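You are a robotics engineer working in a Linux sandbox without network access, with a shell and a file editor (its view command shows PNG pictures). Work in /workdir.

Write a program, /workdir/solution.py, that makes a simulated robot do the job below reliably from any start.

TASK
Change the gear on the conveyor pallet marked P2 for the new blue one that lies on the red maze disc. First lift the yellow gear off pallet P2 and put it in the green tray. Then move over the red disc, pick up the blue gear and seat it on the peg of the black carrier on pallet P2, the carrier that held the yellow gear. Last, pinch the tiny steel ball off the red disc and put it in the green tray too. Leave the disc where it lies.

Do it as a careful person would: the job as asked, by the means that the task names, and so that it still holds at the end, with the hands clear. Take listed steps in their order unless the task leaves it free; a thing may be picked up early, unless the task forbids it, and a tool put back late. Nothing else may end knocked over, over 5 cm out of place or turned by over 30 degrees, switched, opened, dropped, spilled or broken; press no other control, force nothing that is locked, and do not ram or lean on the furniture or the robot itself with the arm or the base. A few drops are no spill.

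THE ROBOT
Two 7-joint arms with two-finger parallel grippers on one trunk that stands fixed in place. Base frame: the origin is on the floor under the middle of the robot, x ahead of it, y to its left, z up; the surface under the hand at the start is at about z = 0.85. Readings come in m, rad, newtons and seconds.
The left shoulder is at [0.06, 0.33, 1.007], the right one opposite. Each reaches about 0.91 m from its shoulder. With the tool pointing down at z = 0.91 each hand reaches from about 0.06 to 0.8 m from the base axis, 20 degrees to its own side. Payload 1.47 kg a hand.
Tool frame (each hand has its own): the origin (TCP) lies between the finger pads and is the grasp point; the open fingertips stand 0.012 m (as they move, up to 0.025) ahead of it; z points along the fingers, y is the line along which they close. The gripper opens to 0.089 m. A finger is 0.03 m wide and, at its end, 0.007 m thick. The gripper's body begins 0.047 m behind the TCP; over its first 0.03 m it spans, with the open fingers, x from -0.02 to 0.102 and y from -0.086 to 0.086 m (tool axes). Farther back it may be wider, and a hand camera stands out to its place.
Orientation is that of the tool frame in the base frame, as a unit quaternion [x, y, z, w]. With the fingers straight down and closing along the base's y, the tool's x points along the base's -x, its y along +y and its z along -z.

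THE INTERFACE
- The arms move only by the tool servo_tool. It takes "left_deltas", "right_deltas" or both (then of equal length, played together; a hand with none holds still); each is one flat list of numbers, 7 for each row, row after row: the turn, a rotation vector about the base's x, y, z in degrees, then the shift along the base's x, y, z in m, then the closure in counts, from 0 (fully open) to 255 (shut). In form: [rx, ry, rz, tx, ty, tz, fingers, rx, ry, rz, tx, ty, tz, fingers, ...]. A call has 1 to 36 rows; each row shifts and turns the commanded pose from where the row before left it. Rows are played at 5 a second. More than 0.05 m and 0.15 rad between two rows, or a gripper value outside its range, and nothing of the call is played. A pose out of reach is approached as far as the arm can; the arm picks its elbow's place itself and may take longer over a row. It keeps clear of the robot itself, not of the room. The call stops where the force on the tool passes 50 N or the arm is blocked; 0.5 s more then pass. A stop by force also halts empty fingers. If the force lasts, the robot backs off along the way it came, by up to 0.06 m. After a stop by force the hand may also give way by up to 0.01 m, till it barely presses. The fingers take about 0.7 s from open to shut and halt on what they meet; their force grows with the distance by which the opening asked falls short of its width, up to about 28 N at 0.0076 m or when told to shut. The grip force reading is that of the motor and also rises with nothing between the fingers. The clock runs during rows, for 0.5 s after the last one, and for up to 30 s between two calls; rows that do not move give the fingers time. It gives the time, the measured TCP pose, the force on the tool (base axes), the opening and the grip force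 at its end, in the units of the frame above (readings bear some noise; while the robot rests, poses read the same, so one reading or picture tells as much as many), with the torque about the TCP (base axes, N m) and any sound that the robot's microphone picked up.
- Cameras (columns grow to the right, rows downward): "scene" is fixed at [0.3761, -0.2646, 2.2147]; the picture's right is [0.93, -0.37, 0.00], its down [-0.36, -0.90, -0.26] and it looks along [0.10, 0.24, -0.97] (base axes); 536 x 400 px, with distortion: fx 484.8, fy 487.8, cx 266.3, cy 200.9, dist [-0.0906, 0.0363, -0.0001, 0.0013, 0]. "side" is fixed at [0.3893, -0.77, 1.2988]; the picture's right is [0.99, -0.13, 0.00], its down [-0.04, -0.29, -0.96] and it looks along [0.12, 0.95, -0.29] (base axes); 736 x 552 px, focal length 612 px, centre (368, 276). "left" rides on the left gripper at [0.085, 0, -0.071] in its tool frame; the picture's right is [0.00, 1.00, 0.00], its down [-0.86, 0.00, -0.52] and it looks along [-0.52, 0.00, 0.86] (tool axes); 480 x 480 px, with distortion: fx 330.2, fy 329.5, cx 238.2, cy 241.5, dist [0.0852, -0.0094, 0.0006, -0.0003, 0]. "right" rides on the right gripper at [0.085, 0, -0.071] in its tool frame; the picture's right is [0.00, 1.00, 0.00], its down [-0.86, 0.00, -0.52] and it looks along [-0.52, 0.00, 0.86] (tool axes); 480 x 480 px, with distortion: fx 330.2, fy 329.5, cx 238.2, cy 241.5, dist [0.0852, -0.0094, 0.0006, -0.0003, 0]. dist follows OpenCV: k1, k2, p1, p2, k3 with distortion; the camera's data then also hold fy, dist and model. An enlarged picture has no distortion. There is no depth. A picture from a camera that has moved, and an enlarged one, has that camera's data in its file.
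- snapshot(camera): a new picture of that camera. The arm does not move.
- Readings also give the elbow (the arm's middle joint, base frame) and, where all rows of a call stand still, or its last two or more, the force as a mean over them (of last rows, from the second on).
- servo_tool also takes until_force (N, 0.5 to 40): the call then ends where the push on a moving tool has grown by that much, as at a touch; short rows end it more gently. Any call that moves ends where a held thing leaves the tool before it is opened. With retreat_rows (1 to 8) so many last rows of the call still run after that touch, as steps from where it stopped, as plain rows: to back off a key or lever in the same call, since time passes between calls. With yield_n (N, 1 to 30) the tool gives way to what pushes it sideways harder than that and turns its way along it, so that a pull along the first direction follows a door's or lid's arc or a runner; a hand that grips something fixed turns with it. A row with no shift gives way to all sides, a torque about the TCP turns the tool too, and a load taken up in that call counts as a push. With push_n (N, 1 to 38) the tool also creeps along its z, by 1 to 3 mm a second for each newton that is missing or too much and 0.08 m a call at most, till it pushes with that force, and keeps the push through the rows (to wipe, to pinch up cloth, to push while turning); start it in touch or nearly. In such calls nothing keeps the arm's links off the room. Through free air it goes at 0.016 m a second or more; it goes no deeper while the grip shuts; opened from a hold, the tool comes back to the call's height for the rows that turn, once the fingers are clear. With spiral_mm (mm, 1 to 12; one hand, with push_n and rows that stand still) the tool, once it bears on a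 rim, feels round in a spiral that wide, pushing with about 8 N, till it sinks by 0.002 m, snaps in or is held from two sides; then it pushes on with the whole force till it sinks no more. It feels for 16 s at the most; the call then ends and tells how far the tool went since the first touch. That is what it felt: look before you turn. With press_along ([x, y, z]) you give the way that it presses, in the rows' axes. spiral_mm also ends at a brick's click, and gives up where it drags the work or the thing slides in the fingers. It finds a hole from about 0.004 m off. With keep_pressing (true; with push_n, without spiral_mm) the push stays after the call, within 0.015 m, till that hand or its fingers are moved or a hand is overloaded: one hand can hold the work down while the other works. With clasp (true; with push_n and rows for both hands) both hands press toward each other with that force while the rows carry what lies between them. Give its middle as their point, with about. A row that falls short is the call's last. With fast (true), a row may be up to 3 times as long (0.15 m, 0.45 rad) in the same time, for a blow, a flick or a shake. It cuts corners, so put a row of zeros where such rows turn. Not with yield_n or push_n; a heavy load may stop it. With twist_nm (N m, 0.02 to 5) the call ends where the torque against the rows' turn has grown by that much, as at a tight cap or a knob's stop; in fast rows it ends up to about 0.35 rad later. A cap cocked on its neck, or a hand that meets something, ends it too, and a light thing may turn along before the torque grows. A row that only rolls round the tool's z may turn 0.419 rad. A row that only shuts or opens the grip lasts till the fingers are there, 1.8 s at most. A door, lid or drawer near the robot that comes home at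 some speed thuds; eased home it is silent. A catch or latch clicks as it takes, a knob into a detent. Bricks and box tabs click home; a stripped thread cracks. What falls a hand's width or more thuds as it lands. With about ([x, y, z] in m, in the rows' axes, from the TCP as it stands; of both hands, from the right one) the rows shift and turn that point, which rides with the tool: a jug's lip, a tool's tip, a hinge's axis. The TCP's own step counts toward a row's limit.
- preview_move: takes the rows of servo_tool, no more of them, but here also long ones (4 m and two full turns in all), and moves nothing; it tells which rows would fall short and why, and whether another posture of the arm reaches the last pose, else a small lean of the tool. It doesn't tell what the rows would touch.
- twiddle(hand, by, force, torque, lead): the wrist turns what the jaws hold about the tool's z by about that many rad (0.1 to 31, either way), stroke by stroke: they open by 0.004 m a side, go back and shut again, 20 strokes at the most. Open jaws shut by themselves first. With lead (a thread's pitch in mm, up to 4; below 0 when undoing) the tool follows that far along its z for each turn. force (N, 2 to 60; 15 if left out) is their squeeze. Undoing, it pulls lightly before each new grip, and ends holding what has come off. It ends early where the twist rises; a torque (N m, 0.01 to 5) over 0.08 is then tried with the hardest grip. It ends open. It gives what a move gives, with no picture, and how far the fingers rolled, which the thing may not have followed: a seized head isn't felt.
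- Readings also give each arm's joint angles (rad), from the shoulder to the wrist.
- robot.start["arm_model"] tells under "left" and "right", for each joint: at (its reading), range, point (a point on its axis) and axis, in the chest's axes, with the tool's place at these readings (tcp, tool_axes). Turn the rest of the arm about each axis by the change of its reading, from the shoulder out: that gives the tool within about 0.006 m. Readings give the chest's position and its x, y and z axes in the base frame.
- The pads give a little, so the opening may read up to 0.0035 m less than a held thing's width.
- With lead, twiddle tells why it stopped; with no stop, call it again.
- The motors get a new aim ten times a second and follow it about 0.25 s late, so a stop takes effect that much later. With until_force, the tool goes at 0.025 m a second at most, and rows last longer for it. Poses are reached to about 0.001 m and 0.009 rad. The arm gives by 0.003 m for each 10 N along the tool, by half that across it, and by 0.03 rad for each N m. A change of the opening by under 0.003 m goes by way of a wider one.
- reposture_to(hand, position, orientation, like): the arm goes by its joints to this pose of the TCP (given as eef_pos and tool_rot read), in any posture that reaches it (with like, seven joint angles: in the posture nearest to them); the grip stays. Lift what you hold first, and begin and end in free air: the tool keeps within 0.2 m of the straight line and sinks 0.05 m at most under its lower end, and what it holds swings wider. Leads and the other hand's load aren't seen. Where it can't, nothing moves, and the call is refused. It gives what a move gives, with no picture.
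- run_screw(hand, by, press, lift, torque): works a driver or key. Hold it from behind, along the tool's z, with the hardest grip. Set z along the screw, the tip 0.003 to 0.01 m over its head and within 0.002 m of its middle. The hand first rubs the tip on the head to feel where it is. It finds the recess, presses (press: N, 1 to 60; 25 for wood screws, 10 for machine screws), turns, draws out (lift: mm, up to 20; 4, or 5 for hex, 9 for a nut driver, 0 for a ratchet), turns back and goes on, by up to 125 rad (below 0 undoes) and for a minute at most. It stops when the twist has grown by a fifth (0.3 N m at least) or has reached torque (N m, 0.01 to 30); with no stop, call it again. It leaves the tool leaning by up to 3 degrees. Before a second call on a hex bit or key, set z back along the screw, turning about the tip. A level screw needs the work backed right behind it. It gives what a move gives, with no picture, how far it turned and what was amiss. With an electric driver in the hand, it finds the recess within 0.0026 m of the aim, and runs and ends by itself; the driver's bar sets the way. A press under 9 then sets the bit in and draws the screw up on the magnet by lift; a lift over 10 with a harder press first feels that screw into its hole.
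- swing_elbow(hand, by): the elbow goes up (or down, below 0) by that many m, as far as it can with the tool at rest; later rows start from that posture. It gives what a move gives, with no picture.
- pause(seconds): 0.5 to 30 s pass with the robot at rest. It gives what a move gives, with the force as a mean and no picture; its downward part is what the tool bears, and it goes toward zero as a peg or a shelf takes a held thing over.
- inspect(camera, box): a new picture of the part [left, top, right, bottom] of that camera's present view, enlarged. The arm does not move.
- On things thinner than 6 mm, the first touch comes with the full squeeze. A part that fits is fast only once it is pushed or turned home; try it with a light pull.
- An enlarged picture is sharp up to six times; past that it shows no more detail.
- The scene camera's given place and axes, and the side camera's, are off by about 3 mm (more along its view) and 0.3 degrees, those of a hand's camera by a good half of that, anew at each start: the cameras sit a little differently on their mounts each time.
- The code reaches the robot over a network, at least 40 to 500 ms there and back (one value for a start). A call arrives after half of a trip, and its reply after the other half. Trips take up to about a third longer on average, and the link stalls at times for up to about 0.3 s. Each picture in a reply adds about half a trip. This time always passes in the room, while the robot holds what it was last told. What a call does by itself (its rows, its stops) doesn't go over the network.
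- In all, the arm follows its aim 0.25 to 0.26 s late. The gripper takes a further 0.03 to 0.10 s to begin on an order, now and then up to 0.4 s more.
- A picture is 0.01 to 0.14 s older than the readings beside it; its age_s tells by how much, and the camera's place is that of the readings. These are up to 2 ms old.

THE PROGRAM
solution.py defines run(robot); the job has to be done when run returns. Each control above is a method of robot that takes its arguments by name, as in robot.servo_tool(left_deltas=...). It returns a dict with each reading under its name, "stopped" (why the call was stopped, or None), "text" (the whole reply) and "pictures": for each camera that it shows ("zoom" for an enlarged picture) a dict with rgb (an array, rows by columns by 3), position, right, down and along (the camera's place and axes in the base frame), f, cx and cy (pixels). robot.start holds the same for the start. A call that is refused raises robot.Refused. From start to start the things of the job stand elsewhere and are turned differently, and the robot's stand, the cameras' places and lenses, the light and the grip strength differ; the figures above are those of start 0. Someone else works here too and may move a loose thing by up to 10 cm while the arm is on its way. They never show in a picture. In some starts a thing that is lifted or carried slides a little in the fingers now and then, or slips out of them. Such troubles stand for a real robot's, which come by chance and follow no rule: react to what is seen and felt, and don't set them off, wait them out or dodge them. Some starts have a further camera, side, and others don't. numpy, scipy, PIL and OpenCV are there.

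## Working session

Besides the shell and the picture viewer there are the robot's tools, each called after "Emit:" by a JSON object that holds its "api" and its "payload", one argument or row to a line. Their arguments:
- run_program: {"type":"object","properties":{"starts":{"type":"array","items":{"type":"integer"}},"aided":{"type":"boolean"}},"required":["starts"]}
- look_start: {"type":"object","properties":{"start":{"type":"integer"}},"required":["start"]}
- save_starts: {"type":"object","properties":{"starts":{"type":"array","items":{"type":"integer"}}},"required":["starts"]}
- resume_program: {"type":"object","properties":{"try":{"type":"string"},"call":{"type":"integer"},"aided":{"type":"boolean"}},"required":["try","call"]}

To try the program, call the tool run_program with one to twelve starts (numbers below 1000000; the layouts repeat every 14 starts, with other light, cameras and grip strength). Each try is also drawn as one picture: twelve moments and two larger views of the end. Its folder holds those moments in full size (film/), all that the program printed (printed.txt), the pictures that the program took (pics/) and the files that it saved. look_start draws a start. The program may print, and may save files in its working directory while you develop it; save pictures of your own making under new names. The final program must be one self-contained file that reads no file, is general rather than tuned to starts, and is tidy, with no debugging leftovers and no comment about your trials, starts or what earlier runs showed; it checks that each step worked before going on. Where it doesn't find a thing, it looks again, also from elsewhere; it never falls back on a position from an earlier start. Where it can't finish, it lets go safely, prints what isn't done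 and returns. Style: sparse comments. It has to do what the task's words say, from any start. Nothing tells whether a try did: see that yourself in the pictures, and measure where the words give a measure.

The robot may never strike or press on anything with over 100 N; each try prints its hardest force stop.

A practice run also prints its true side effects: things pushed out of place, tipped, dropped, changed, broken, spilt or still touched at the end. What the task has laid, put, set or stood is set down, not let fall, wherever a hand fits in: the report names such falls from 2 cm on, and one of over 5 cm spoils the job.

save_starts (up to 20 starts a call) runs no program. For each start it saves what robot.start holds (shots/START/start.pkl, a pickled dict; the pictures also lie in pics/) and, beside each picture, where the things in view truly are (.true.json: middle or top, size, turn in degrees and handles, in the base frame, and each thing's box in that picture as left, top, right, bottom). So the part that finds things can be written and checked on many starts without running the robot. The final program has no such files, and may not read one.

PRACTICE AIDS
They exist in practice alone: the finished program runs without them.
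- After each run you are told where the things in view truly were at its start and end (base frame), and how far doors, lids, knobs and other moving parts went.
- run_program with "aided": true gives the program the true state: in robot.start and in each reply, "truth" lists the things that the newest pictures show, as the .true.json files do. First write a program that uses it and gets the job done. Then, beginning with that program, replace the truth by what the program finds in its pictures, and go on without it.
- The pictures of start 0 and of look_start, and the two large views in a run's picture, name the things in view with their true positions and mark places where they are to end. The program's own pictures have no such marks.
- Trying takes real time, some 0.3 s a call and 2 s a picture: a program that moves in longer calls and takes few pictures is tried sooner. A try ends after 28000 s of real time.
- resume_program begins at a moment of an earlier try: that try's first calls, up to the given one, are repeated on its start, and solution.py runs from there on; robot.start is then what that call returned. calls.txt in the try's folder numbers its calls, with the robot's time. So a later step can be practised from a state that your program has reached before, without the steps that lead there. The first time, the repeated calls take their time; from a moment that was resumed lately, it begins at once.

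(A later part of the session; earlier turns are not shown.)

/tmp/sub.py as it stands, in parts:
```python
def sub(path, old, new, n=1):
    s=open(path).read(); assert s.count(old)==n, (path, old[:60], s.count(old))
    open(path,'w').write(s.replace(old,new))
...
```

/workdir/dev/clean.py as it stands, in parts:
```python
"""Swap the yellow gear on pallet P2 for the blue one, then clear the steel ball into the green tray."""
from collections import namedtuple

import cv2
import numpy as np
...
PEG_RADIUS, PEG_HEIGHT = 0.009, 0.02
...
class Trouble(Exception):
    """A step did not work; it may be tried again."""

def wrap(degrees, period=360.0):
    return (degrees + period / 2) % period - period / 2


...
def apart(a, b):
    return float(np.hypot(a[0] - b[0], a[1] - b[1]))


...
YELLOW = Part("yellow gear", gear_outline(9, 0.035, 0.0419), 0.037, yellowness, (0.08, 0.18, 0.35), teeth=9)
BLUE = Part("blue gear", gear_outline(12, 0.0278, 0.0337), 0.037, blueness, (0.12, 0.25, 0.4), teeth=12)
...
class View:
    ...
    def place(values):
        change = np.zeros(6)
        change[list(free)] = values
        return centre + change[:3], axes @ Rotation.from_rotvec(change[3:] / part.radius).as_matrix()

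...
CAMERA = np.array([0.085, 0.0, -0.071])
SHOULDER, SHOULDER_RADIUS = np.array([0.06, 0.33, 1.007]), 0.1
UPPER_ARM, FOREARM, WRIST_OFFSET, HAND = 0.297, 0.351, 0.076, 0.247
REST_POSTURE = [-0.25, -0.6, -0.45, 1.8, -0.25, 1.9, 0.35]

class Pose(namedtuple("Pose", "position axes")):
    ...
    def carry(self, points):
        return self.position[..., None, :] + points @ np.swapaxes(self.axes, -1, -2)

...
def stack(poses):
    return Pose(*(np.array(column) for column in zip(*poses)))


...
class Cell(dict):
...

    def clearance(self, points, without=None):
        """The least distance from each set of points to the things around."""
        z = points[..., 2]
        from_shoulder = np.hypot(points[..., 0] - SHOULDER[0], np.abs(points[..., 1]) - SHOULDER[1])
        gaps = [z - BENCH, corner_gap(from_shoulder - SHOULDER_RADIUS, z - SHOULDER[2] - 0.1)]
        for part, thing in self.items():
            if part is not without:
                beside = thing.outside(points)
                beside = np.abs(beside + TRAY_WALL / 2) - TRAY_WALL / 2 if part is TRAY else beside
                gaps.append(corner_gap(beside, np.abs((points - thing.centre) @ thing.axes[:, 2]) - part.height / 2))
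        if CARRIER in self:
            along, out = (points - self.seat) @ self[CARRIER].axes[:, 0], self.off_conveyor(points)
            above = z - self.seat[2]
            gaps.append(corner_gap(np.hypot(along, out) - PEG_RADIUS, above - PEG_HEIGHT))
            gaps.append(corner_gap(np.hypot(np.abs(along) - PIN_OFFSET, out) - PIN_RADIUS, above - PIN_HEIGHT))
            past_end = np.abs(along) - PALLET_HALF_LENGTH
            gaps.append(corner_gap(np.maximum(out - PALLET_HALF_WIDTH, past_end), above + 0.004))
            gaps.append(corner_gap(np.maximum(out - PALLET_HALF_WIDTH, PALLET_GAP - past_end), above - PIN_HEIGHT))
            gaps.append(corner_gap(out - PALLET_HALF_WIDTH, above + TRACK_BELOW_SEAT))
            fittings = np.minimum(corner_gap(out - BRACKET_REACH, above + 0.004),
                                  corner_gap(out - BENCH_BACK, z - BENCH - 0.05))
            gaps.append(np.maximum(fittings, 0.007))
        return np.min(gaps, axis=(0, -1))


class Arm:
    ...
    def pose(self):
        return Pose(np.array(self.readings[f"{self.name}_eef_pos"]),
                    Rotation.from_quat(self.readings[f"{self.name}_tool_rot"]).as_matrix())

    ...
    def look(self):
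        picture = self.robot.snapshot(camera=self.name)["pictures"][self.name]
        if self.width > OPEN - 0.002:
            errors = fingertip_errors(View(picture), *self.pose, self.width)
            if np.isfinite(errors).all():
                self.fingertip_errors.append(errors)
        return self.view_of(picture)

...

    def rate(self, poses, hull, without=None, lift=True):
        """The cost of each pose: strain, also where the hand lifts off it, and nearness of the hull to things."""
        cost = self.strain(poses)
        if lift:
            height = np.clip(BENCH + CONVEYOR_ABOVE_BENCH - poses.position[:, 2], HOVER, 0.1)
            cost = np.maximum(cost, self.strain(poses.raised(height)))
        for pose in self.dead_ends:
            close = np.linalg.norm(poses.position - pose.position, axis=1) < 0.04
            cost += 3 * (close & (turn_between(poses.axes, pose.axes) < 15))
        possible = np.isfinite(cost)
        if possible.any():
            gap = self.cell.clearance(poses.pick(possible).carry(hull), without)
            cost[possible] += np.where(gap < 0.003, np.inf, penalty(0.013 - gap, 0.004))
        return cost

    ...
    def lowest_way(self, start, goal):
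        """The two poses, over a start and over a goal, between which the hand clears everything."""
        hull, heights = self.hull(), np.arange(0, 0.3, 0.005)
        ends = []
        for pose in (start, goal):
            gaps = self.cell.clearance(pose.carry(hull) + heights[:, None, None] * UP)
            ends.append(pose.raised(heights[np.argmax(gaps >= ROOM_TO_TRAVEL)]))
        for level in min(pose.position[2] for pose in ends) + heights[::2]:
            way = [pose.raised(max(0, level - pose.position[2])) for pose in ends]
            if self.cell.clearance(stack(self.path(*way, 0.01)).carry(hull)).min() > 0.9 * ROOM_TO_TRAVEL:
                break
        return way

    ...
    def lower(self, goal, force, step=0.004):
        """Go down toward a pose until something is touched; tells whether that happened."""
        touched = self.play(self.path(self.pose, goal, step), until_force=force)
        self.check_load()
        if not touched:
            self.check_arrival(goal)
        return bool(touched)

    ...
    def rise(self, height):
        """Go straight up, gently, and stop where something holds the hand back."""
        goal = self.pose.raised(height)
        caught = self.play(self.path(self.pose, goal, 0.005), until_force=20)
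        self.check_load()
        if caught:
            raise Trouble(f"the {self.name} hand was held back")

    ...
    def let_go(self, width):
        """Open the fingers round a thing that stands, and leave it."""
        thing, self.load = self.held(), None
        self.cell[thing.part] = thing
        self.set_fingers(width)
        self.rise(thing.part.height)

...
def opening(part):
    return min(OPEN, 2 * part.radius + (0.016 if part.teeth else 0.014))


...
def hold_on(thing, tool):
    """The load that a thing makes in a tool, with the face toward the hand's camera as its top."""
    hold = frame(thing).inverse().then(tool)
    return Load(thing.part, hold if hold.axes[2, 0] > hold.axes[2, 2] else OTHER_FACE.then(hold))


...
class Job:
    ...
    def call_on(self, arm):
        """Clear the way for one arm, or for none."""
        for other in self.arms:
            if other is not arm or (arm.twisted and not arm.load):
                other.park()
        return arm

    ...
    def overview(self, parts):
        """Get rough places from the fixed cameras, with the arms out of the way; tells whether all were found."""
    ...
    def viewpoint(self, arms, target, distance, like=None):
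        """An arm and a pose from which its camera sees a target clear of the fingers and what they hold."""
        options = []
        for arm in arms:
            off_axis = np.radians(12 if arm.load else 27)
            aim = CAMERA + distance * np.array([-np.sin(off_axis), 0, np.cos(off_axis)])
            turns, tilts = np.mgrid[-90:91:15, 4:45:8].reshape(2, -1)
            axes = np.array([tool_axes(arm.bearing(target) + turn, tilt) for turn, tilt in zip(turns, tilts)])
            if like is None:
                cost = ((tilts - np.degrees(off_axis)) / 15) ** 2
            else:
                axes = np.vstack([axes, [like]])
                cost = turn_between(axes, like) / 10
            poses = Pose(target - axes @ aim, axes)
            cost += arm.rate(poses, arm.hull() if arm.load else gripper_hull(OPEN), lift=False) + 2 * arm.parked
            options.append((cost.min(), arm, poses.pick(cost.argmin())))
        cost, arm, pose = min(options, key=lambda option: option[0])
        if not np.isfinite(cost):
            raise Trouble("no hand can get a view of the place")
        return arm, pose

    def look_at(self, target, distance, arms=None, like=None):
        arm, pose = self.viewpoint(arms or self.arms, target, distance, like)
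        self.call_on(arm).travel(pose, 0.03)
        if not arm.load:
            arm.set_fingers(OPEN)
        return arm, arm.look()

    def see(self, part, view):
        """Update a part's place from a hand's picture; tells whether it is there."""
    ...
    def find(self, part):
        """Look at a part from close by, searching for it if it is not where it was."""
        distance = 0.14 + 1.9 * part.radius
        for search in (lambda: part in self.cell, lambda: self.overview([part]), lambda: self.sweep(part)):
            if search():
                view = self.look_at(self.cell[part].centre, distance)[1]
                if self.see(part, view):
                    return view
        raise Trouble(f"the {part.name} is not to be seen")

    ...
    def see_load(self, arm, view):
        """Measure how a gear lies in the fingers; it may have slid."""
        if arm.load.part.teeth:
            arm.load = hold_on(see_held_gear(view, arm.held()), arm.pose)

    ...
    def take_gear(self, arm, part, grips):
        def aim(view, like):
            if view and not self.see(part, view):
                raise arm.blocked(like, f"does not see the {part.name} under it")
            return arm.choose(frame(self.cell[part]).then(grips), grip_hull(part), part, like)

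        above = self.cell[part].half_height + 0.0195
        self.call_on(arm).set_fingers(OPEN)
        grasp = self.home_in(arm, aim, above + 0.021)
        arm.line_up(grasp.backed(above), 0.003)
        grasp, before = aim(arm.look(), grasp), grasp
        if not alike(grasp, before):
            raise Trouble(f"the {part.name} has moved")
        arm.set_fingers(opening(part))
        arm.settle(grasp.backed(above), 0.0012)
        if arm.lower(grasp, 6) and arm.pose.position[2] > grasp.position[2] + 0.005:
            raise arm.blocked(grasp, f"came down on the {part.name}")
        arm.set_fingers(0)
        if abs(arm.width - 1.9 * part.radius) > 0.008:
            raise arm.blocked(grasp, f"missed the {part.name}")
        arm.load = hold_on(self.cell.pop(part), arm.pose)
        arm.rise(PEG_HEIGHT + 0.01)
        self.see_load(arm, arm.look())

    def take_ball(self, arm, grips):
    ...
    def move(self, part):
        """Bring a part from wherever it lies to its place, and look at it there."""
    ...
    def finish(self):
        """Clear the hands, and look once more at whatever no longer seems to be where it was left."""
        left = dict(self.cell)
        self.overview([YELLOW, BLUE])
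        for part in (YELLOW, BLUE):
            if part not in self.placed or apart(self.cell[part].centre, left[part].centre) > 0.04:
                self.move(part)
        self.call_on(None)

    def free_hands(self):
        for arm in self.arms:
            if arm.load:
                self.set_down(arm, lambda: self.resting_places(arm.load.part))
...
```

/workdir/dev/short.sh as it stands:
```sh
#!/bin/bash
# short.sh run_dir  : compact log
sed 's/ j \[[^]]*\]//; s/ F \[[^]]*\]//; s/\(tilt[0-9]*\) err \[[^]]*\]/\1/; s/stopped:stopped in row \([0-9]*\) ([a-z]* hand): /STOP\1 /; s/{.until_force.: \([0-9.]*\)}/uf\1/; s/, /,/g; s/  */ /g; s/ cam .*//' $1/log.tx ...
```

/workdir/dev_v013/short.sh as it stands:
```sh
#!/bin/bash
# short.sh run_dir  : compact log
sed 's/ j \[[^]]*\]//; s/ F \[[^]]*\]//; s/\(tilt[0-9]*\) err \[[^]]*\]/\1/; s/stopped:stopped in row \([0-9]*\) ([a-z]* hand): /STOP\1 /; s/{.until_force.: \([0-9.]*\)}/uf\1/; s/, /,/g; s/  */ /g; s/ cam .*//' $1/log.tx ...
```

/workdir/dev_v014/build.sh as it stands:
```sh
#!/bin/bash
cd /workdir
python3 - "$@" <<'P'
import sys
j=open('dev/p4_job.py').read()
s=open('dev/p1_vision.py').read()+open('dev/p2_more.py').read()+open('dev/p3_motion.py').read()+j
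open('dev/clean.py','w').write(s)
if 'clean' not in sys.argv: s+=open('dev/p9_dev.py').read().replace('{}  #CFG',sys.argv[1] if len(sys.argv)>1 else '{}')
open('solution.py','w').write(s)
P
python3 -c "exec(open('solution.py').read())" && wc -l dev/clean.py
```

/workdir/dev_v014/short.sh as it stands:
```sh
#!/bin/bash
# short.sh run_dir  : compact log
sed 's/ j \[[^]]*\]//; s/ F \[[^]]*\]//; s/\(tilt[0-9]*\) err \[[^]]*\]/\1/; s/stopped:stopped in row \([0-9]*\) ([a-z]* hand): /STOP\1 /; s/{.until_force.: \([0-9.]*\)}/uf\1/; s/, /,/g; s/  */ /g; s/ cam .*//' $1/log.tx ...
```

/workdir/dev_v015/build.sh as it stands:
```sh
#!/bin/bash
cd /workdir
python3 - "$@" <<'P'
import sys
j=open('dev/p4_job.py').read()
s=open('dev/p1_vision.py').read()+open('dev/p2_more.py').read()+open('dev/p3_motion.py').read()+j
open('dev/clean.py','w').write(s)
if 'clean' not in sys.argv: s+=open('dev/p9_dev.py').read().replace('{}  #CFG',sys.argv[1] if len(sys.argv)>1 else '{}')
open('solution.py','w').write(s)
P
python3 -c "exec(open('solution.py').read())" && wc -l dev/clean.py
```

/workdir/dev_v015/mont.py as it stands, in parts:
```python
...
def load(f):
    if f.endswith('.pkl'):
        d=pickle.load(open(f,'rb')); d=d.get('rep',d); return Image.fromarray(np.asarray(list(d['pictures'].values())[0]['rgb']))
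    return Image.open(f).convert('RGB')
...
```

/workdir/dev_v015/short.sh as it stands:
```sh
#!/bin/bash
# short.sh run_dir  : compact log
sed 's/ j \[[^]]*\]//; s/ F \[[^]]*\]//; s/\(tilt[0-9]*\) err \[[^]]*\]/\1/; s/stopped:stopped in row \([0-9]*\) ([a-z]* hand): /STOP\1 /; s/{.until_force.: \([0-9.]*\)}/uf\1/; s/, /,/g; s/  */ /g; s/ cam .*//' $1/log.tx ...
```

```bash
cd /workdir && mkdir -p dev_v016 && cp dev/p*.py dev_v016/ && python3 - <<'P'
exec(open('/tmp/sub.py').read())
sub(m,'''SHOULDER, SHOULDER_RADIUS = np.array([0.06, 0.33, 1.007]), 0.1
''','''SHOULDER, SHOULDER_RADIUS = np.array([0.06, 0.33, 1.007]), 0.1
OFF_OTHER_SHOULDER = 0.15  # the robot refuses to move a hand that is nearer
''')
sub(m,'''    def rate(self, poses, hull, without=None, lift=True):
''','''    def clearance(self, points, without=None):
        """The room round each set of points; none where they are too near the other arm."""
        offset = points - self.shoulder * [1, -1, 1]
        barred = np.maximum(np.linalg.norm(offset[..., :2], axis=-1), offset[..., 2]) < OFF_OTHER_SHOULDER
        return np.where(barred.any(-1), 0, self.cell.clearance(points, without))

    def rate(self, poses, hull, without=None, lift=True):
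''')
sub(m,"gap = self.cell.clearance(poses.pick","gap = self.clearance(poses.pick")
sub(m,"gaps = self.cell.clearance(pose.carry(hull)","gaps = self.clearance(pose.carry(hull)")
sub(m,"if self.cell.clearance(stack(","if self.clearance(stack(")
sub(v,'''

def wrap(degrees''','''

class NoView(Trouble):
    """No hand can bring its camera to a place."""


def wrap(degrees''')
sub(v,'''from collections import namedtuple
''','''from collections import namedtuple
from contextlib import suppress
''')
sub(j,'raise Trouble("no hand can get a view of the place")','raise NoView("no hand can get a view of the place")')
sub(j,'''            if search():
                view = self.look_at(self.cell[part].centre, distance)[1]
                if self.see(part, view):
                    return view
''','''            with suppress(NoView):
                if search():
                    view = self.look_at(self.cell[part].centre, distance)[1]
                    if self.see(part, view):
                        return view
''')
sub(j,'''        left = dict(self.cell)
        self.overview([YELLOW, BLUE])
        for part in (YELLOW, BLUE):
            if part not in self.placed or apart(self.cell[part].centre, left[part].centre) > 0.04:
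                self.move(part)
        self.call_on(None)
''','''        for part in (YELLOW, BLUE):
            left = self.cell[part]
            there = self.overview([part]) and apart(self.cell[part].centre, left.centre) < 0.04
            self.cell[part] = left
            if not (there and part in self.placed):
                self.move(part)
        self.call_on(None)
''')
sub(j,'''        arm.load = hold_on(self.cell.pop(part), arm.pose)
        arm.rise(PEG_HEIGHT + 0.01)
        self.see_load(arm, arm.look())
''','''        arm.load = taken = hold_on(self.cell.pop(part), arm.pose)
        arm.rise(PEG_HEIGHT + 0.01)
        self.see_load(arm, arm.look())
        if np.linalg.norm(arm.load.hold.position - taken.hold.position) > 0.013:
            arm.lower(grasp, 3.5, 0.0025)
            arm.let_go(opening(part))
            raise Trouble(f"the {part.name} slid to the fingertips and was put back")
''')
P
dev/build.sh; awk 'length>120{print FILENAME": "FNR}' dev/clean.py; cat dev/t_plan.py | head -50; time python3 dev/t_plan.py 0 1 2 3 4 5 6 7 8 9 10 11 12 13 22 2>&1 | tail -60
```

```text
1404 dev/clean.py
import sys,pickle,json,glob,time
exec(open('/workdir/dev/clean.py').read())
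class R: pass
def setup(s):
    d=pickle.load(open(f'shots/{s}/start.pkl','rb')); T={}
    for f in glob.glob(f'shots/{s}/pics/*.true.json')+glob.glob(f'shots/{s+14}/pics/*.true.json'):
        for t in json.load(open(f))['things']: T[t['name']]=t
    r=R(); r.start=d; job=Job(r); c=job.cell
    y=np.array(T['9-tooth gear']['centre']); b=np.array(T['12-tooth gear']['centre'])
    c[YELLOW]=Thing(YELLOW,y,yawed(-73),1); c[BLUE]=Thing(BLUE,b,yawed(-90),1); c[DISC]=Thing(DISC,b+[-.02,0,-.03],yawed(0),1)
    c[TRAY]=Thing(TRAY,np.array(T['good tray']['top'][:2]+[.885]),yawed(T['good tray']['yaw']),1); c[CARRIER]=Thing(CARRIER,y-UP*.021,yawed(90),1)
    return job,c,T
def show(job,part,s=''):
    c=job.cell; t0=time.time(); plan=job.plan(part,False)
    if not plan: print(s,part.name,'NO PLAN'); return None
    arm,tilt,rest=plan; hull=grip_hull(part); H=tilt
    P=frame(c[part]).then(H); g=arm.choose(P,hull,part); L=hold_on(c[part],g); Q=placings(L,job.goals(part) if rest is None else [rest]); p=arm.choose(Q,hull,part)
    print(s,part.name[:6],arm.name[0],round(np.degrees(np.arccos(abs(tilt.axes[0,2,2])))),'pick az %.0f c %.1f gap %.1f'%(tool_turn(g.axes),arm.rate(P,hull,part).min(),1e3*c.clearance(g.carry(hull),part)),'place',p.position.round(3),'az %.0f c %.1f gap %.1f'%(tool_turn(p.axes),arm.rate(Q,hull,part).min(),1e3*c.clearance(p.carry(hull),part)),'' if rest is None else 'RELAY',f'{time.time()-t0:.1f}s')
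    t=Thing(part,*p.then(L.hold.inverse()),1)
    c[part]=t if t.lean<1 else Thing(part,rest,yawed(0),1)
    return rest
if __name__=='__main__':
  for s in map(int,sys.argv[1:]):
    job,c,T=setup(s)
    while show(job,YELLOW,s) is not None: pass
    c[BLUE]=Thing(BLUE,job.goals(BLUE)[0],yawed(0),1)
    c[BALL]=Thing(BALL,np.array(T['steel ball']['centre']) if 'steel ball' in T else c[DISC].centre+[-.07,-.03,.016],yawed(0),1)
    while show(job,BALL,s) is not None: pass
0 yellow r 22 pick az 37 c 1.6 gap 10.9 place [0.52  0.206 0.879] az 70 c 1.0 gap 9.6  3.4s
0 steel  l 0 pick az -50 c 0.0 gap 12.8 place [0.455 0.197 0.879] az -0 c 1.4 gap 8.3  2.9s
1 yellow r 22 pick az 37 c 1.3 gap 10.9 place [0.541 0.158 0.879] az 90 c 3.2 gap 7.0  2.0s
1 steel  r 0 pick az 40 c 0.0 gap 12.8 place [0.483 0.129 0.879] az 20 c 1.7 gap 8.1  3.3s
2 yellow r 22 pick az 37 c 1.6 gap 10.9 place [0.499 0.239 0.879] az 40 c 0.8 gap 9.6  1.3s
2 steel  l 0 pick az -50 c 0.0 gap 12.8 place [0.438 0.263 0.879] az -30 c 1.3 gap 8.6  2.3s
3 yellow r 38 pick az 37 c 1.4 gap 10.7 place [0.53  0.29  0.876] az 50 c 0.5 gap 10.7 RELAY 2.9s
3 yellow l 12 pick az -50 c 0.5 gap 11.9 place [0.483 0.456 0.877] az -10 c 0.6 gap 10.2  3.2s
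3 steel  l 0 pick az -30 c 0.0 gap 12.8 place [0.449 0.52  0.879] az 110 c 2.0 gap 8.5  2.2s
4 yellow r 30 pick az 37 c 0.6 gap 11.2 place [0.44  0.24  0.876] az 60 c 0.3 gap 11.2 RELAY 1.8s
4 yellow l 12 pick az -20 c 0.1 gap 11.7 place [0.518 0.45  0.877] az 20 c 0.1 gap 12.1  2.7s
4 steel  l 0 pick az -50 c 0.0 gap 12.8 place [0.5   0.386 0.879] az 80 c 2.2 gap 7.9  1.7s
5 yellow r 22 pick az 37 c 0.6 gap 10.9 place [0.355 0.181 0.879] az 30 c 1.4 gap 9.2  1.9s
5 steel  r 0 pick az 30 c 0.0 gap 12.8 place [0.352 0.115 0.879] az 90 c 1.3 gap 8.6  1.4s
6 yellow r 30 pick az 37 c 2.8 gap 11.2 place [0.53  0.12  0.876] az 40 c 0.5 gap 11.2 RELAY 1.5s
6 yellow l 12 pick az -80 c 0.7 gap 11.9 place [0.548 0.277 0.877] az -30 c 0.2 gap 11.8  1.4s
6 steel  l 0 pick az -50 c 2.4 gap 12.8 place [0.543 0.343 0.879] az 90 c 1.8 gap 9.0  3.4s
7 yellow r 30 pick az 37 c 2.8 gap 11.2 place [0.53  0.16  0.876] az 50 c 0.3 gap 11.2 RELAY 1.6s
7 yellow l 12 pick az -10 c 0.1 gap 11.9 place [0.435 0.353 0.877] az 20 c 0.1 gap 12.1  1.7s
7 steel  l 0 pick az -50 c 0.0 gap 12.8 place [0.417 0.289 0.879] az 80 c 1.7 gap 9.2  0.8s
8 yellow r 0 pick az 57 c 0.2 gap 12.0 place [0.256 0.227 0.874] az 20 c 2.4 gap 7.1  1.6s
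8 steel  l 0 pick az -70 c 0.0 gap 12.8 place [0.19  0.262 0.878] az -59 c 6.4 gap 5.2  0.4s
9 yellow r 12 pick az 57 c 0.5 gap 11.9 place [0.33  0.07  0.873] az 60 c 0.1 gap 11.9 RELAY 2.5s
9 yellow l 12 pick az -40 c 0.1 gap 11.9 place [0.239 0.258 0.877] az 90 c 4.1 gap 11.3  1.1s
9 steel  l 0 pick az -70 c 0.0 gap 12.8 place [0.291 0.218 0.879] az -30 c 2.1 gap 8.4  1.3s
10 yellow r 30 pick az 37 c 0.6 gap 11.2 place [0.44  0.24  0.876] az 60 c 0.3 gap 11.2 RELAY 2.3s
10 yellow l 12 pick az 0 c 0.1 gap 11.9 place [0.518 0.438 0.877] az 50 c 0.4 gap 11.6  1.7s
10 steel  l 0 pick az -40 c 0.0 gap 12.8 place [0.537 0.375 0.879] az -70 c 1.7 gap 8.8  2.1s
11 yellow r 22 pick az 37 c 1.6 gap 10.9 place [0.48  0.276 0.879] az 60 c 1.4 gap 9.2  1.3s
11 steel  l 0 pick az -50 c 0.0 gap 12.8 place [0.414 0.273 0.879] az -0 c 1.2 gap 8.6  1.6s
12 yellow r 22 pick az 37 c 0.5 gap 10.9 place [0.406 0.312 0.879] az 60 c 0.9 gap 9.6  1.0s
12 steel  l 0 pick az -50 c 0.0 gap 12.8 place [0.34  0.314 0.879] az -10 c 1.5 gap 8.6  1.4s
13 yellow r 22 pick az 37 c 0.5 gap 10.9 place [0.422 0.279 0.879] az 30 c 1.2 gap 9.6  1.1s
13 steel  l 0 pick az -50 c 0.0 gap 12.8 place [0.426 0.213 0.879] az -80 c 1.7 gap 8.4  1.3s
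22 yellow r 0 pick az 57 c 0.2 gap 12.0 place [0.256 0.227 0.874] az 20 c 2.4 gap 7.1  1.3s
22 steel  l 0 pick az -70 c 0.0 gap 12.8 place [0.19  0.262 0.878] az -59 c 6.4 gap 5.2  0.4s
real	1m9.128s
user	0m40.074s
sys	0m26.130s
```

Emit:
{"api": "run_program", "payload": {
  "starts": [106,22,120,9],
  "aided": true
}}

```text
start 106: the program ran to its end; ended at 199 s after 93 calls; force stops 0; side effects: none; picture: runs/043_start106/film.png
truly, at the start (base frame, m): 9-tooth gear middle [0.583, -0.194, 1.026], turned -73.0 degrees; good tray top [0.249, 0.232, 0.854], turned 143.0 degrees; 12-tooth gear middle [0.31, -0.11, 0.892], turned -90.0 degrees; carrier top [0.582, -0.193, 1.008], turned -90.0 degrees; steel ball middle [0.217, -0.147, 0.878], turned 112.0 degrees; gear carrier middle [0.582, -0.193, 1.015], turned -90.0 degrees; conveyor pallet middle [0.582, -0.193, 0.995], turned -90.0 degrees; maze disc middle [0.29, -0.11, 0.862], turned -90.0 degrees; conveyor pallet middle [0.583, 0.167, 0.995], turned -90.0 degrees; passed-parts tray middle [0.249, 0.232, 0.885], turned 143.0 degrees
truly, at the end (base frame, m): 9-tooth gear middle [0.256, 0.226, 0.872], turned -110.0 degrees; good tray top [0.25, 0.233, 0.854], turned 143.0 degrees; 12-tooth gear middle [0.582, -0.194, 1.026], turned -90.0 degrees; carrier top [0.582, -0.193, 1.008], turned -90.0 degrees; steel ball middle [0.201, 0.268, 0.858], turned 146.0 degrees; start button middle [0.202, -0.657, 0.918], slid to -0.0 (shut 0.0, open 0.004); mode switch middle [0.278, -0.662, 0.924], turned to 0.0 degrees (shut 0.0, open 90.0); stop button middle [0.202, -0.713, 0.918], slid to -0.0 (shut 0.0, open 0.004); loading stop switch middle [0.278, -0.728, 0.924],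 turned to 0.0 degrees (shut 0.0, open 90.0); jog button middle [0.202, -0.769, 0.918], slid to -0.0 (shut 0.0, open 0.004); inspection stop switch middle [0.278, -0.794, 0.924], turned to 0.0 degrees (shut 0.0, open 90.0); check button middle [0.202, -0.825, 0.918], slid to -0.0 (shut 0.0, open 0.004); ring light switch middle [0.278, -0.86, 0.924], turned to 0.0 degrees (shut 0.0, open 90.0); reset button middle [0.202, -0.881, 0.918], slid to -0.0 (shut 0.0, open 0.004); speed dial middle [0.362, -0.882, 0.924], turned to 90.0 degrees (shut 0.0, open 180.0)
truly, parts that move: start button slides from 0 (shut) to 4 (open) mm: -0 at the start, -0 to -0 on the way, -0 at the end; mode switch turns from 0 (shut) to 90 (open) degrees: 0 at the start, 0 to 0 on the way, 0 at the end; stop button slides from 0 (shut) to 4 (open) mm: -0 at the start, -0 to -0 on the way, -0 at the end; loading stop switch turns from 0 (shut) to 90 (open) degrees: 0 at the start, 0 to 0 on the way, 0 at the end; jog button slides from 0 (shut) to 4 (open) mm: -0 at the start, -0 to -0 on the way, -0 at the end; inspection stop switch turns from 0 (shut) to 90 (open) degrees: 0 at the start, 0 to 0 on the way, 0 at the end; check button slides from 0 (shut) to 4 (open) mm: -0 at the start, -0 to -0 on the way, -0 at the end; ring light switch turns from 0 (shut) to 90 (open) degrees: 0 at the start, 0 to 0 on the way, 0 at the end
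end 198.0 pictures 31

start 22: the program ran to its end; ended at 227 s after 95 calls; force stops 0; side effects: none; picture: runs/043_start22/film.png
truly, at the start (base frame, m): 9-tooth gear middle [0.583, -0.194, 1.026], turned -73.0 degrees; good tray top [0.249, 0.232, 0.854], turned 143.0 degrees; 12-tooth gear middle [0.31, -0.11, 0.892], turned -90.0 degrees; carrier top [0.582, -0.193, 1.008], turned -90.0 degrees; mode switch middle [0.278, -0.662, 0.924], turned to 0.0 degrees (shut 0.0, open 90.0); conveyor pallet middle [0.583, 0.167, 0.995], turned -90.0 degrees; loading stop finger middle [0.557, 0.08, 0.983], slid to -0.0 (shut 0.0, open 0.042); loading stop switch middle [0.278, -0.728, 0.924], turned to 0.0 degrees (shut 0.0, open 90.0); start button middle [0.202, -0.657, 0.918], slid to -0.0 (shut 0.0, open 0.004); stop button middle [0.202, -0.713, 0.918], slid to -0.0 (shut 0.0, open 0.004); passed-parts tray middle [0.249, 0.232, 0.885], turned 143.0 degrees; inspection stop switch middle [0.278, -0.794, 0.924], turned to 0.0 degrees (shut 0.0, open 90.0); jog button middle [0.202, -0.769, 0.918], slid to -0.0 (shut 0.0, open 0.004); ring light switch middle [0.278, -0.86, 0.924], turned to 0.0 degrees (shut 0.0, open 90.0); check button middle [0.202, -0.825, 0.918], slid to -0.0 (shut 0.0, open 0.004); speed dial middle [0.362, -0.882, 0.924], turned to 90.0 degrees (shut 0.0, open 180.0)
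truly, at the end (base frame, m): 9-tooth gear middle [0.259, 0.224, 0.872], turned -110.0 degrees; good tray top [0.25, 0.231, 0.854], turned 143.0 degrees; 12-tooth gear middle [0.582, -0.194, 1.026], turned -90.0 degrees; carrier top [0.582, -0.193, 1.008], turned -90.0 degrees; steel ball middle [0.205, 0.266, 0.858], turned 142.0 degrees; start button middle [0.202, -0.657, 0.918], slid to -0.0 (shut 0.0, open 0.004); mode switch middle [0.278, -0.662, 0.924], turned to 0.0 degrees (shut 0.0, open 90.0); stop button middle [0.202, -0.713, 0.918], slid to -0.0 (shut 0.0, open 0.004); loading stop switch middle [0.278, -0.728, 0.924], turned to 0.0 degrees (shut 0.0, open 90.0); inspection stop switch middle [0.278, -0.794, 0.924], turned to 0.0 degrees (shut 0.0, open 90.0); 10-tooth gear middle [0.21, 0.75, 0.868], turned 90.0 degrees; 14-tooth gear middle [0.325, 0.755, 0.868], turned 85.0 degrees; ring light switch middle [0.278, -0.86, 0.924], turned to 0.0 degrees (shut 0.0, open 90.0); reset button middle [0.202, -0.881, 0.918], slid to -0.0 (shut 0.0, open 0.004); speed dial middle [0.362, -0.882, 0.924], turned to 90.0 degrees (shut 0.0, open 180.0)
truly, parts that move: mode switch turns from 0 (shut) to 90 (open) degrees: 0 at the start, 0 to 0 on the way, 0 at the end; loading stop finger slides from 0 (shut) to 42 (open) mm: -0 at the start, -0 to -0 on the way, -0 at the end; loading stop switch turns from 0 (shut) to 90 (open) degrees: 0 at the start, 0 to 0 on the way, 0 at the end; start button slides from 0 (shut) to 4 (open) mm: -0 at the start, -0 to -0 on the way, -0 at the end; stop button slides from 0 (shut) to 4 (open) mm: -0 at the start, -0 to -0 on the way, -0 at the end; inspection stop switch turns from 0 (shut) to 90 (open) degrees: 0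 at the start, 0 to 0 on the way, 0 at the end; jog button slides from 0 (shut) to 4 (open) mm: -0 at the start, -0 to -0 on the way, -0 at the end; ring light switch turns from 0 (shut) to 90 (open) degrees: 0 at the start, 0 to 0 on the way, 0 at the end
end 224.4 pictures 32

start 120: the program ran to its end; ended at 201 s after 92 calls; force stops 0; side effects: none; picture: runs/043_start120/film.png
truly, at the start (base frame, m): 9-tooth gear middle [0.583, -0.194, 1.026], turned -73.0 degrees; good tray top [0.249, 0.232, 0.854], turned 143.0 degrees; 12-tooth gear middle [0.31, -0.11, 0.892], turned -90.0 degrees; carrier top [0.582, -0.193, 1.008], turned -90.0 degrees; conveyor pallet middle [0.583, 0.167, 0.995], turned -90.0 degrees; gear carrier middle [0.582, -0.193, 1.015], turned -90.0 degrees; conveyor pallet middle [0.582, -0.193, 0.995], turned -90.0 degrees; passed-parts tray middle [0.249, 0.232, 0.885], turned 143.0 degrees; maze disc middle [0.29, -0.11, 0.862], turned -90.0 degrees
truly, at the end (base frame, m): 9-tooth gear middle [0.26, 0.224, 0.872], turned -110.0 degrees; good tray top [0.248, 0.231, 0.854], turned 143.0 degrees; 12-tooth gear middle [0.581, -0.192, 1.026], turned -90.0 degrees; carrier top [0.582, -0.193, 1.008], turned -90.0 degrees; steel ball middle [0.205, 0.263, 0.858], turned 153.0 degrees; start button middle [0.202, -0.657, 0.918], slid to -0.0 (shut 0.0, open 0.004); mode switch middle [0.278, -0.662, 0.924], turned to 0.0 degrees (shut 0.0, open 90.0); stop button middle [0.202, -0.713, 0.918], slid to -0.0 (shut 0.0, open 0.004); loading stop switch middle [0.278, -0.728, 0.924], turned to 0.0 degrees (shut 0.0, open 90.0); jog button middle [0.202, -0.769, 0.918], slid to -0.0 (shut 0.0, open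 0.004); inspection stop switch middle [0.278, -0.794, 0.924], turned to 0.0 degrees (shut 0.0, open 90.0); check button middle [0.202, -0.825, 0.918], slid to -0.0 (shut 0.0, open 0.004); ring light switch middle [0.278, -0.86, 0.924], turned to 0.0 degrees (shut 0.0, open 90.0); reset button middle [0.202, -0.881, 0.918], slid to -0.0 (shut 0.0, open 0.004); speed dial middle [0.362, -0.882, 0.924], turned to 90.0 degrees (shut 0.0, open 180.0)
truly, parts that move: start button slides from 0 (shut) to 4 (open) mm: -0 at the start, -0 to -0 on the way, -0 at the end; mode switch turns from 0 (shut) to 90 (open) degrees: 0 at the start, 0 to 0 on the way, 0 at the end; stop button slides from 0 (shut) to 4 (open) mm: -0 at the start, -0 to -0 on the way, -0 at the end; loading stop switch turns from 0 (shut) to 90 (open) degrees: 0 at the start, 0 to 0 on the way, 0 at the end; jog button slides from 0 (shut) to 4 (open) mm: -0 at the start, -0 to -0 on the way, -0 at the end; inspection stop switch turns from 0 (shut) to 90 (open) degrees: 0 at the start, 0 to 0 on the way, 0 at the end; check button slides from 0 (shut) to 4 (open) mm: -0 at the start, -0 to -0 on the way, -0 at the end; ring light switch turns from 0 (shut) to 90 (open) degrees: 0 at the start, 0 to 0 on the way, 0 at the end
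end 199.9 pictures 31

start 9: the program ran to its end; ended at 236 s after 111 calls; force stops 0; side effects: none; picture: runs/043_start9/film.png
truly, at the start (base frame, m): 9-tooth gear middle [0.583, -0.193, 1.026], turned -73.0 degrees; good tray top [0.242, 0.245, 0.854], turned 151.0 degrees; 12-tooth gear middle [0.31, -0.11, 0.892], turned -90.0 degrees; carrier top [0.582, -0.193, 1.008], turned -90.0 degrees; steel ball middle [0.26, -0.167, 0.878], turned 130.0 degrees; mode switch middle [0.278, -0.662, 0.924], turned to 0.0 degrees (shut 0.0, open 90.0); loading stop switch middle [0.278, -0.728, 0.924], turned to 0.0 degrees (shut 0.0, open 90.0); start button middle [0.202, -0.657, 0.918], slid to -0.0 (shut 0.0, open 0.004); stop button middle [0.202, -0.713, 0.918], slid to -0.0 (shut 0.0, open 0.004); inspection stop switch middle [0.278, -0.794, 0.924], turned to 0.0 degrees (shut 0.0, open 90.0); jog button middle [0.202, -0.769, 0.918], slid to -0.0 (shut 0.0, open 0.004); ring light switch middle [0.278, -0.86, 0.924], turned to 0.0 degrees (shut 0.0, open 90.0); check button middle [0.202, -0.825, 0.918], slid to -0.0 (shut 0.0, open 0.004); conveyor pallet middle [0.582, 0.167, 0.995], turned -90.0 degrees; speed dial middle [0.362, -0.882, 0.924], turned to 90.0 degrees (shut 0.0, open 180.0); passed-parts tray middle [0.242, 0.245, 0.885], turned 151.0 degrees
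truly, at the end (base frame, m): 9-tooth gear middle [0.235, 0.25, 0.872], turned -170.0 degrees; good tray top [0.242, 0.245, 0.854], turned 152.0 degrees; 12-tooth gear middle [0.582, -0.194, 1.026], turned -90.0 degrees; carrier top [0.582, -0.193, 1.008], turned -90.0 degrees; steel ball middle [0.291, 0.217, 0.858], turned 170.0 degrees; start button middle [0.202, -0.657, 0.918], slid to -0.0 (shut 0.0, open 0.004); mode switch middle [0.278, -0.662, 0.924], turned to 0.0 degrees (shut 0.0, open 90.0); stop button middle [0.202, -0.713, 0.918], slid to -0.0 (shut 0.0, open 0.004); loading stop switch middle [0.278, -0.728, 0.924], turned to 0.0 degrees (shut 0.0, open 90.0); jog button middle [0.202, -0.769, 0.918], slid to -0.0 (shut 0.0, open 0.004); inspection stop switch middle [0.278, -0.794, 0.924], turned to 0.0 degrees (shut 0.0, open 90.0); check button middle [0.202, -0.825, 0.918], slid to -0.0 (shut 0.0, open 0.004); 10-tooth gear middle [0.21, 0.75, 0.868], turned 90.0 degrees; 14-tooth gear middle [0.325, 0.755, 0.868], turned 85.0 degrees; ring light switch middle [0.278, -0.86, 0.924], turned to 0.0 degrees (shut 0.0, open 90.0); reset button middle [0.202, -0.881, 0.918], slid to -0.0 (shut 0.0, open 0.004)
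truly, parts that move: mode switch turns from 0 (shut) to 90 (open) degrees: 0 at the start, 0 to 0 on the way, 0 at the end; loading stop switch turns from 0 (shut) to 90 (open) degrees: 0 at the start, 0 to 0 on the way, 0 at the end; start button slides from 0 (shut) to 4 (open) mm: -0 at the start, -0 to -0 on the way, -0 at the end; stop button slides from 0 (shut) to 4 (open) mm: -0 at the start, -0 to -0 on the way, -0 at the end; inspection stop switch turns from 0 (shut) to 90 (open) degrees: 0 at the start, 0 to 0 on the way, 0 at the end; jog button slides from 0 (shut) to 4 (open) mm: -0 at the start, -0 to -0 on the way, -0 at the end; ring light switch turns from 0 (shut) to 90 (open) degrees: 0 at the start, 0 to 0 on the way, 0 at the end; check button slides from 0 (shut) to 4 (open) mm: -0 at the start, -0 to -0 on the way, -0 at the end
end 234.8 pictures 36
```

```bash
cd /workdir && grep -c "reach" runs/043*/log.txt; dev/short.sh runs/043_start22 | sed -n '/PLAN yellow/,/PLAN blue/p;/PLAN steel/,$p' | cut -c1-130; grep -A40 "PLAN steel" runs/043_start22/log.txt | grep -o "j \[.*\] F" | uniq | tail -12
```

```text
runs/043_start106/log.txt:0
runs/043_start120/log.txt:0
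runs/043_start22/log.txt:0
runs/043_start9/log.txt:0
PLAN yellow gear ('right',0,None) 1.4s
 #10 t34.0 l 34r [0.2008,0.5796,1.2036] az60 tilt0 w 0.0888 
 #11 t39.3 r 21r [0.5855,-0.1919,1.0885] az57 tilt0 w 0.0888 
 see yellow gear True [0.583,-0.192,1.027] err [-0.1,2.1,0.6] yaw 47 lean 0.0 sup 0.80 0.9s
 #13 t42.2 r 3r [0.5809,-0.1946,1.0783] az57 tilt0 w 0.0888 uf6
 #14 t43.9 r 4r [0.5828,-0.191,1.0669] az57 tilt0 w 0.0888 uf6
 see yellow gear True [0.583,-0.192,1.027] err [-0.0,2.4,1.4] yaw 47 lean 0.0 sup 0.66 3.4s
 #16 t50.7 r 10r [0.583,-0.1925,1.0273] az57 tilt0 w 0.0888 uf6
 #17 t52.5 r 1r [0.5831,-0.1927,1.0275] az57 tilt0 w 0.0822 
 truth 9-tooth gear [0.583,-0.194,1.058] tilt 0
 #18 t54.8 r 7r [0.583,-0.1927,1.0587] az57 tilt0 w 0.0822 uf20
 load [0.583,-0.192,1.059] err [-0.1,2.4,0.6] hold [0.9,-0.7,0.1] tilt 0.3
 truth 9-tooth gear [0.255,0.225,0.96] tilt 0
 #20 t65.7 r 31r [0.2564,0.2255,0.9681] az20 tilt0 w 0.0822 
 load [0.257,0.226,0.962] err [1.7,1.3,1.0] hold [0.6,-0.7,6.1] tilt 0.6
 see green tray True [0.25,0.232,0.885] err [1.0,0.4,0.0] yaw 143 lean 0.0 sup 0.39 0.3s
 truth 9-tooth gear [0.257,0.225,0.899] tilt 1
 #22 t74.2 r 16r [0.2574,0.2253,0.9067] az20 tilt1 w 0.0822 uf6
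 truth 9-tooth gear [0.257,0.226,0.886] tilt 1
 #23 t75.9 r 4r [0.2576,0.2265,0.8932] az20 tilt1 w 0.0822 uf6
 truth 9-tooth gear [0.257,0.226,0.873] tilt 1
 #24 t78.3 r 12r [0.2582,0.2259,0.8806] az20 tilt0 w 0.0822 uf3.5 STOP8 the force on the tool changed
 #25 t79.6 r 1r [0.2581,0.2251,0.8804] az20 tilt0 w 0.0889 
 #26 t82.1 r 8r [0.2594,0.2252,0.9175] az20 tilt0 w 0.0889 uf20
 #27 t87.2 r 21r [0.2444,0.1838,0.9908] az70 tilt28 w 0.0889 
 see yellow gear True [0.258,0.227,0.873] err [0.6,1.9,0.8] yaw 90 lean 0.0 sup 0.96 0.3s
 #29 t91.2 r 11r [0.2512,-0.1514,1.0872] az43 tilt28 w 0.0889 
 see red disc True [0.29,-0.108,0.862] err [-0.5,2.3,0.0] yaw 86 lean 0.0 sup 0.92 0.0s
 #31 t93.4 r 4r [0.2863,-0.1367,0.9994] az40 tilt20 w 0.0889 
 see blue gear True [0.311,-0.109,0.893] err [0.6,1.0,0.9] yaw 90 lean 0.0 sup 0.90 0.2s
PLAN blue gear ('right',12,None) 0.1s
PLAN steel ball ('left',0,None) 0.2s
 #67 t159.7 r 18r [0.1985,-0.5826,1.2081] az-60 tilt0 w 0.0889 
 #68 t161.4 l 1r [0.2012,0.5791,1.2039] az60 tilt0 w 0.0228 
 #69 t169.4 l 35r [0.2171,-0.1461,0.9348] az-70 tilt0 w 0.0228 
 ball True [0.217,-0.148,0.878] err [-0.1,-0.8,0.0] sup 0.52 0.1s
 #72 t172.1 l 3r [0.216,-0.1473,0.9247] az-70 tilt0 w 0.0228 uf6
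 #73 t173.6 l 3r [0.2164,-0.1492,0.913] az-70 tilt0 w 0.0228 uf6
 #74 t175.3 l 1r [0.2183,-0.1478,0.9122] az-70 tilt0 w 0.0228 
 #75 t176.4 l 1r [0.2171,-0.1479,0.912] az-70 tilt0 w 0.0228 
 #76 t179.4 l 12r [0.2182,-0.1478,0.8991] az-70 tilt0 w 0.0228 uf3 STOP10 the force on the tool changed
 #77 t181.6 l 1r [0.2172,-0.1478,0.8993] az-70 tilt0 w 0.0084 
 truth steel ball [0.216,-0.147,0.893] tilt 2
 #78 t183.2 l 4r [0.2168,-0.1483,0.9148] az-70 tilt0 w 0.0084 uf20
 truth steel ball [0.207,0.269,0.954] tilt 19
 #79 t188.4 l 20r [0.2131,0.2642,0.9741] az-40 tilt18 w 0.0084 
 see green tray True [0.251,0.229,0.885] err [2.1,-2.6,0.0] yaw 143 lean 0.0 sup 0.29 0.2s
 truth steel ball [0.203,0.262,0.883] tilt 19
 #81 t193.7 l 18r [0.2086,0.2574,0.9026] az-40 tilt18 w 0.0084 uf6
 truth steel ball [0.205,0.266,0.874] tilt 18
 #82 t195.2 l 3r [0.2108,0.2611,0.8947] az-40 tilt17 w 0.0084 uf6
 truth steel ball [0.204,0.266,0.862] tilt 18
 #83 t197.2 l 13r [0.21,0.2608,0.8823] az-40 tilt18 w 0.0084 uf3.5 STOP6 the force on the tool changed 
 truth steel ball [0.205,0.266,0.858] tilt 21
 #84 t198.5 l 1r [0.2101,0.2607,0.8825] az-40 tilt18 w 0.0222 
 #85 t199.7 l 2r [0.2112,0.2621,0.8896] az-40 tilt18 w 0.0222 uf20
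 #86 t204.3 l 18r [0.2,0.5805,1.2074] az60 tilt0 w 0.0222 
 #87 t212.7 r 36r [0.2247,0.2047,0.9748] az106 tilt36 w 0.0889 
 #88 t213.7 r 1r [0.2246,0.2047,0.9749] az106 tilt36 w 0.0889 
 ball True [0.205,0.267,0.858] err [-0.2,1.1,0.0] sup 1.34 0.2s
 #91 t223.2 r 36r [0.1975,-0.5787,1.206] az-60 tilt0 w 0.0889 
 #92 t224.4 r 1r [0.1976,-0.5788,1.206] az-60 tilt0 w 0.0889 
 see yellow gear True [0.259,0.217,0.878] err [-0.4,-7.2,6.5] yaw 89 lean 0.0 sup 0.93 0.6s
 see blue gear False 0.0s
 see blue gear True [0.587,-0.187,1.028] err [4.8,6.8,1.9] yaw 90 lean 0.0 sup 0.56 1.7s
j [-0.4, -0.6, -0.4, 1.8, -0.2, 1.9, 0.3] F
j [0.7, 0.2, 0.6, 2.0, -0.1, 1.0, 0.1] F
j [0.7, 0.2, 0.6, 2.0, -0.1, 0.9, 0.1] F
j [0.7, 0.2, 0.6, 2.0, -0.1, 1.0, 0.1] F
j [0.4, -0.8, 0.1, 2.7, -0.0, 1.6, -0.3] F
j [0.4, -0.8, 0.1, 2.8, 0.0, 1.4, -0.2] F
j [0.4, -0.8, 0.1, 2.9, 0.0, 1.4, -0.2] F
j [0.4, -0.8, 0.1, 2.9, 0.0, 1.3, -0.2] F
j [0.4, -0.8, 0.1, 2.9, -0.0, 1.3, -0.2] F
j [-0.3, -0.6, -0.4, 1.8, -0.2, 1.9, 0.3] F
j [2.0, 0.0, -0.8, 2.2, 0.8, 0.6, -1.3] F
j [0.2, -0.8, -0.6, 1.8, -0.5, 2.0, 0.6] F
```

View /workdir/runs/043_start22/film.png

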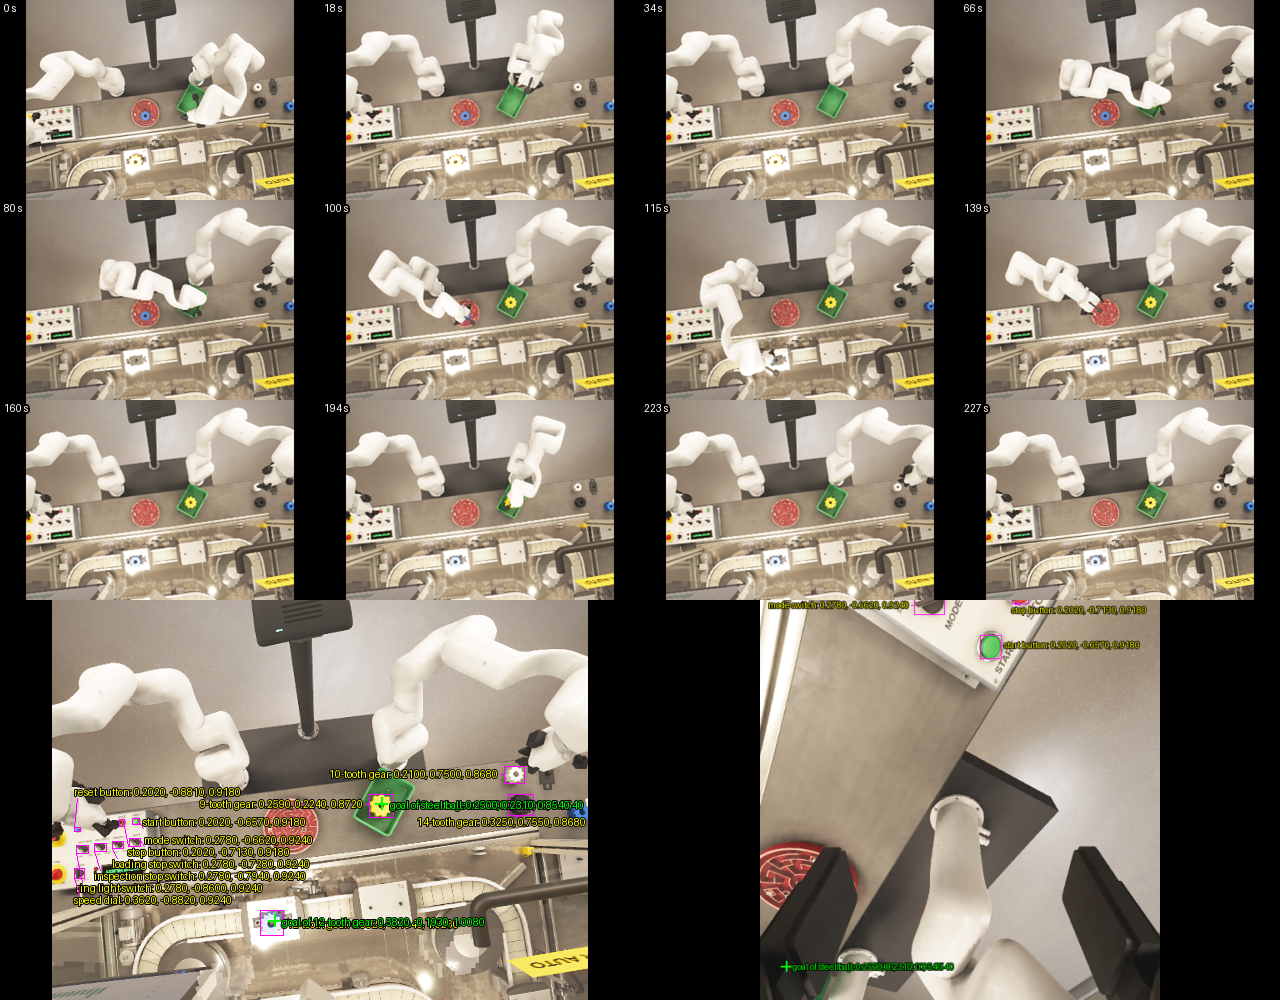

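```bash
cd /workdir && python3 - <<'P'
import json,glob
seen=set()
for f in glob.glob('shots/0/pics/*.true.json'):
    d=json.load(open(f))
    for t in d['things']:
        if 'tray' in t['name'] and t['name'] not in seen: seen.add(t['name']); print(t)
    for k in d:
        if k!='things' and k not in seen: seen.add(k); print(k,d[k])
P
dev/build.sh clean; cp dev/p*.py dev/clean.py dev_v016/; md5sum solution.py; python3 -m pyflakes solution.py 2>&1 | head
```

```text
{'name': 'good tray', 'top': [0.511, 0.196, 0.854], 'size': [0.192, 0.132], 'yaw': 179.0}
{'name': 'passed-parts tray', 'centre': [0.511, 0.196, 0.885], 'size': [0.2, 0.14, 0.07], 'yaw': 179.0, 'tilt': 0, 'foot_top_z': [0.85, 0.92], 'box': [308, 304, 437, 378]}
time_s 0.0
1404 dev/clean.py
4b0eeb0dc07793fad4518ba9315c216b  solution.py
python3.13: No module named pyflakes
```

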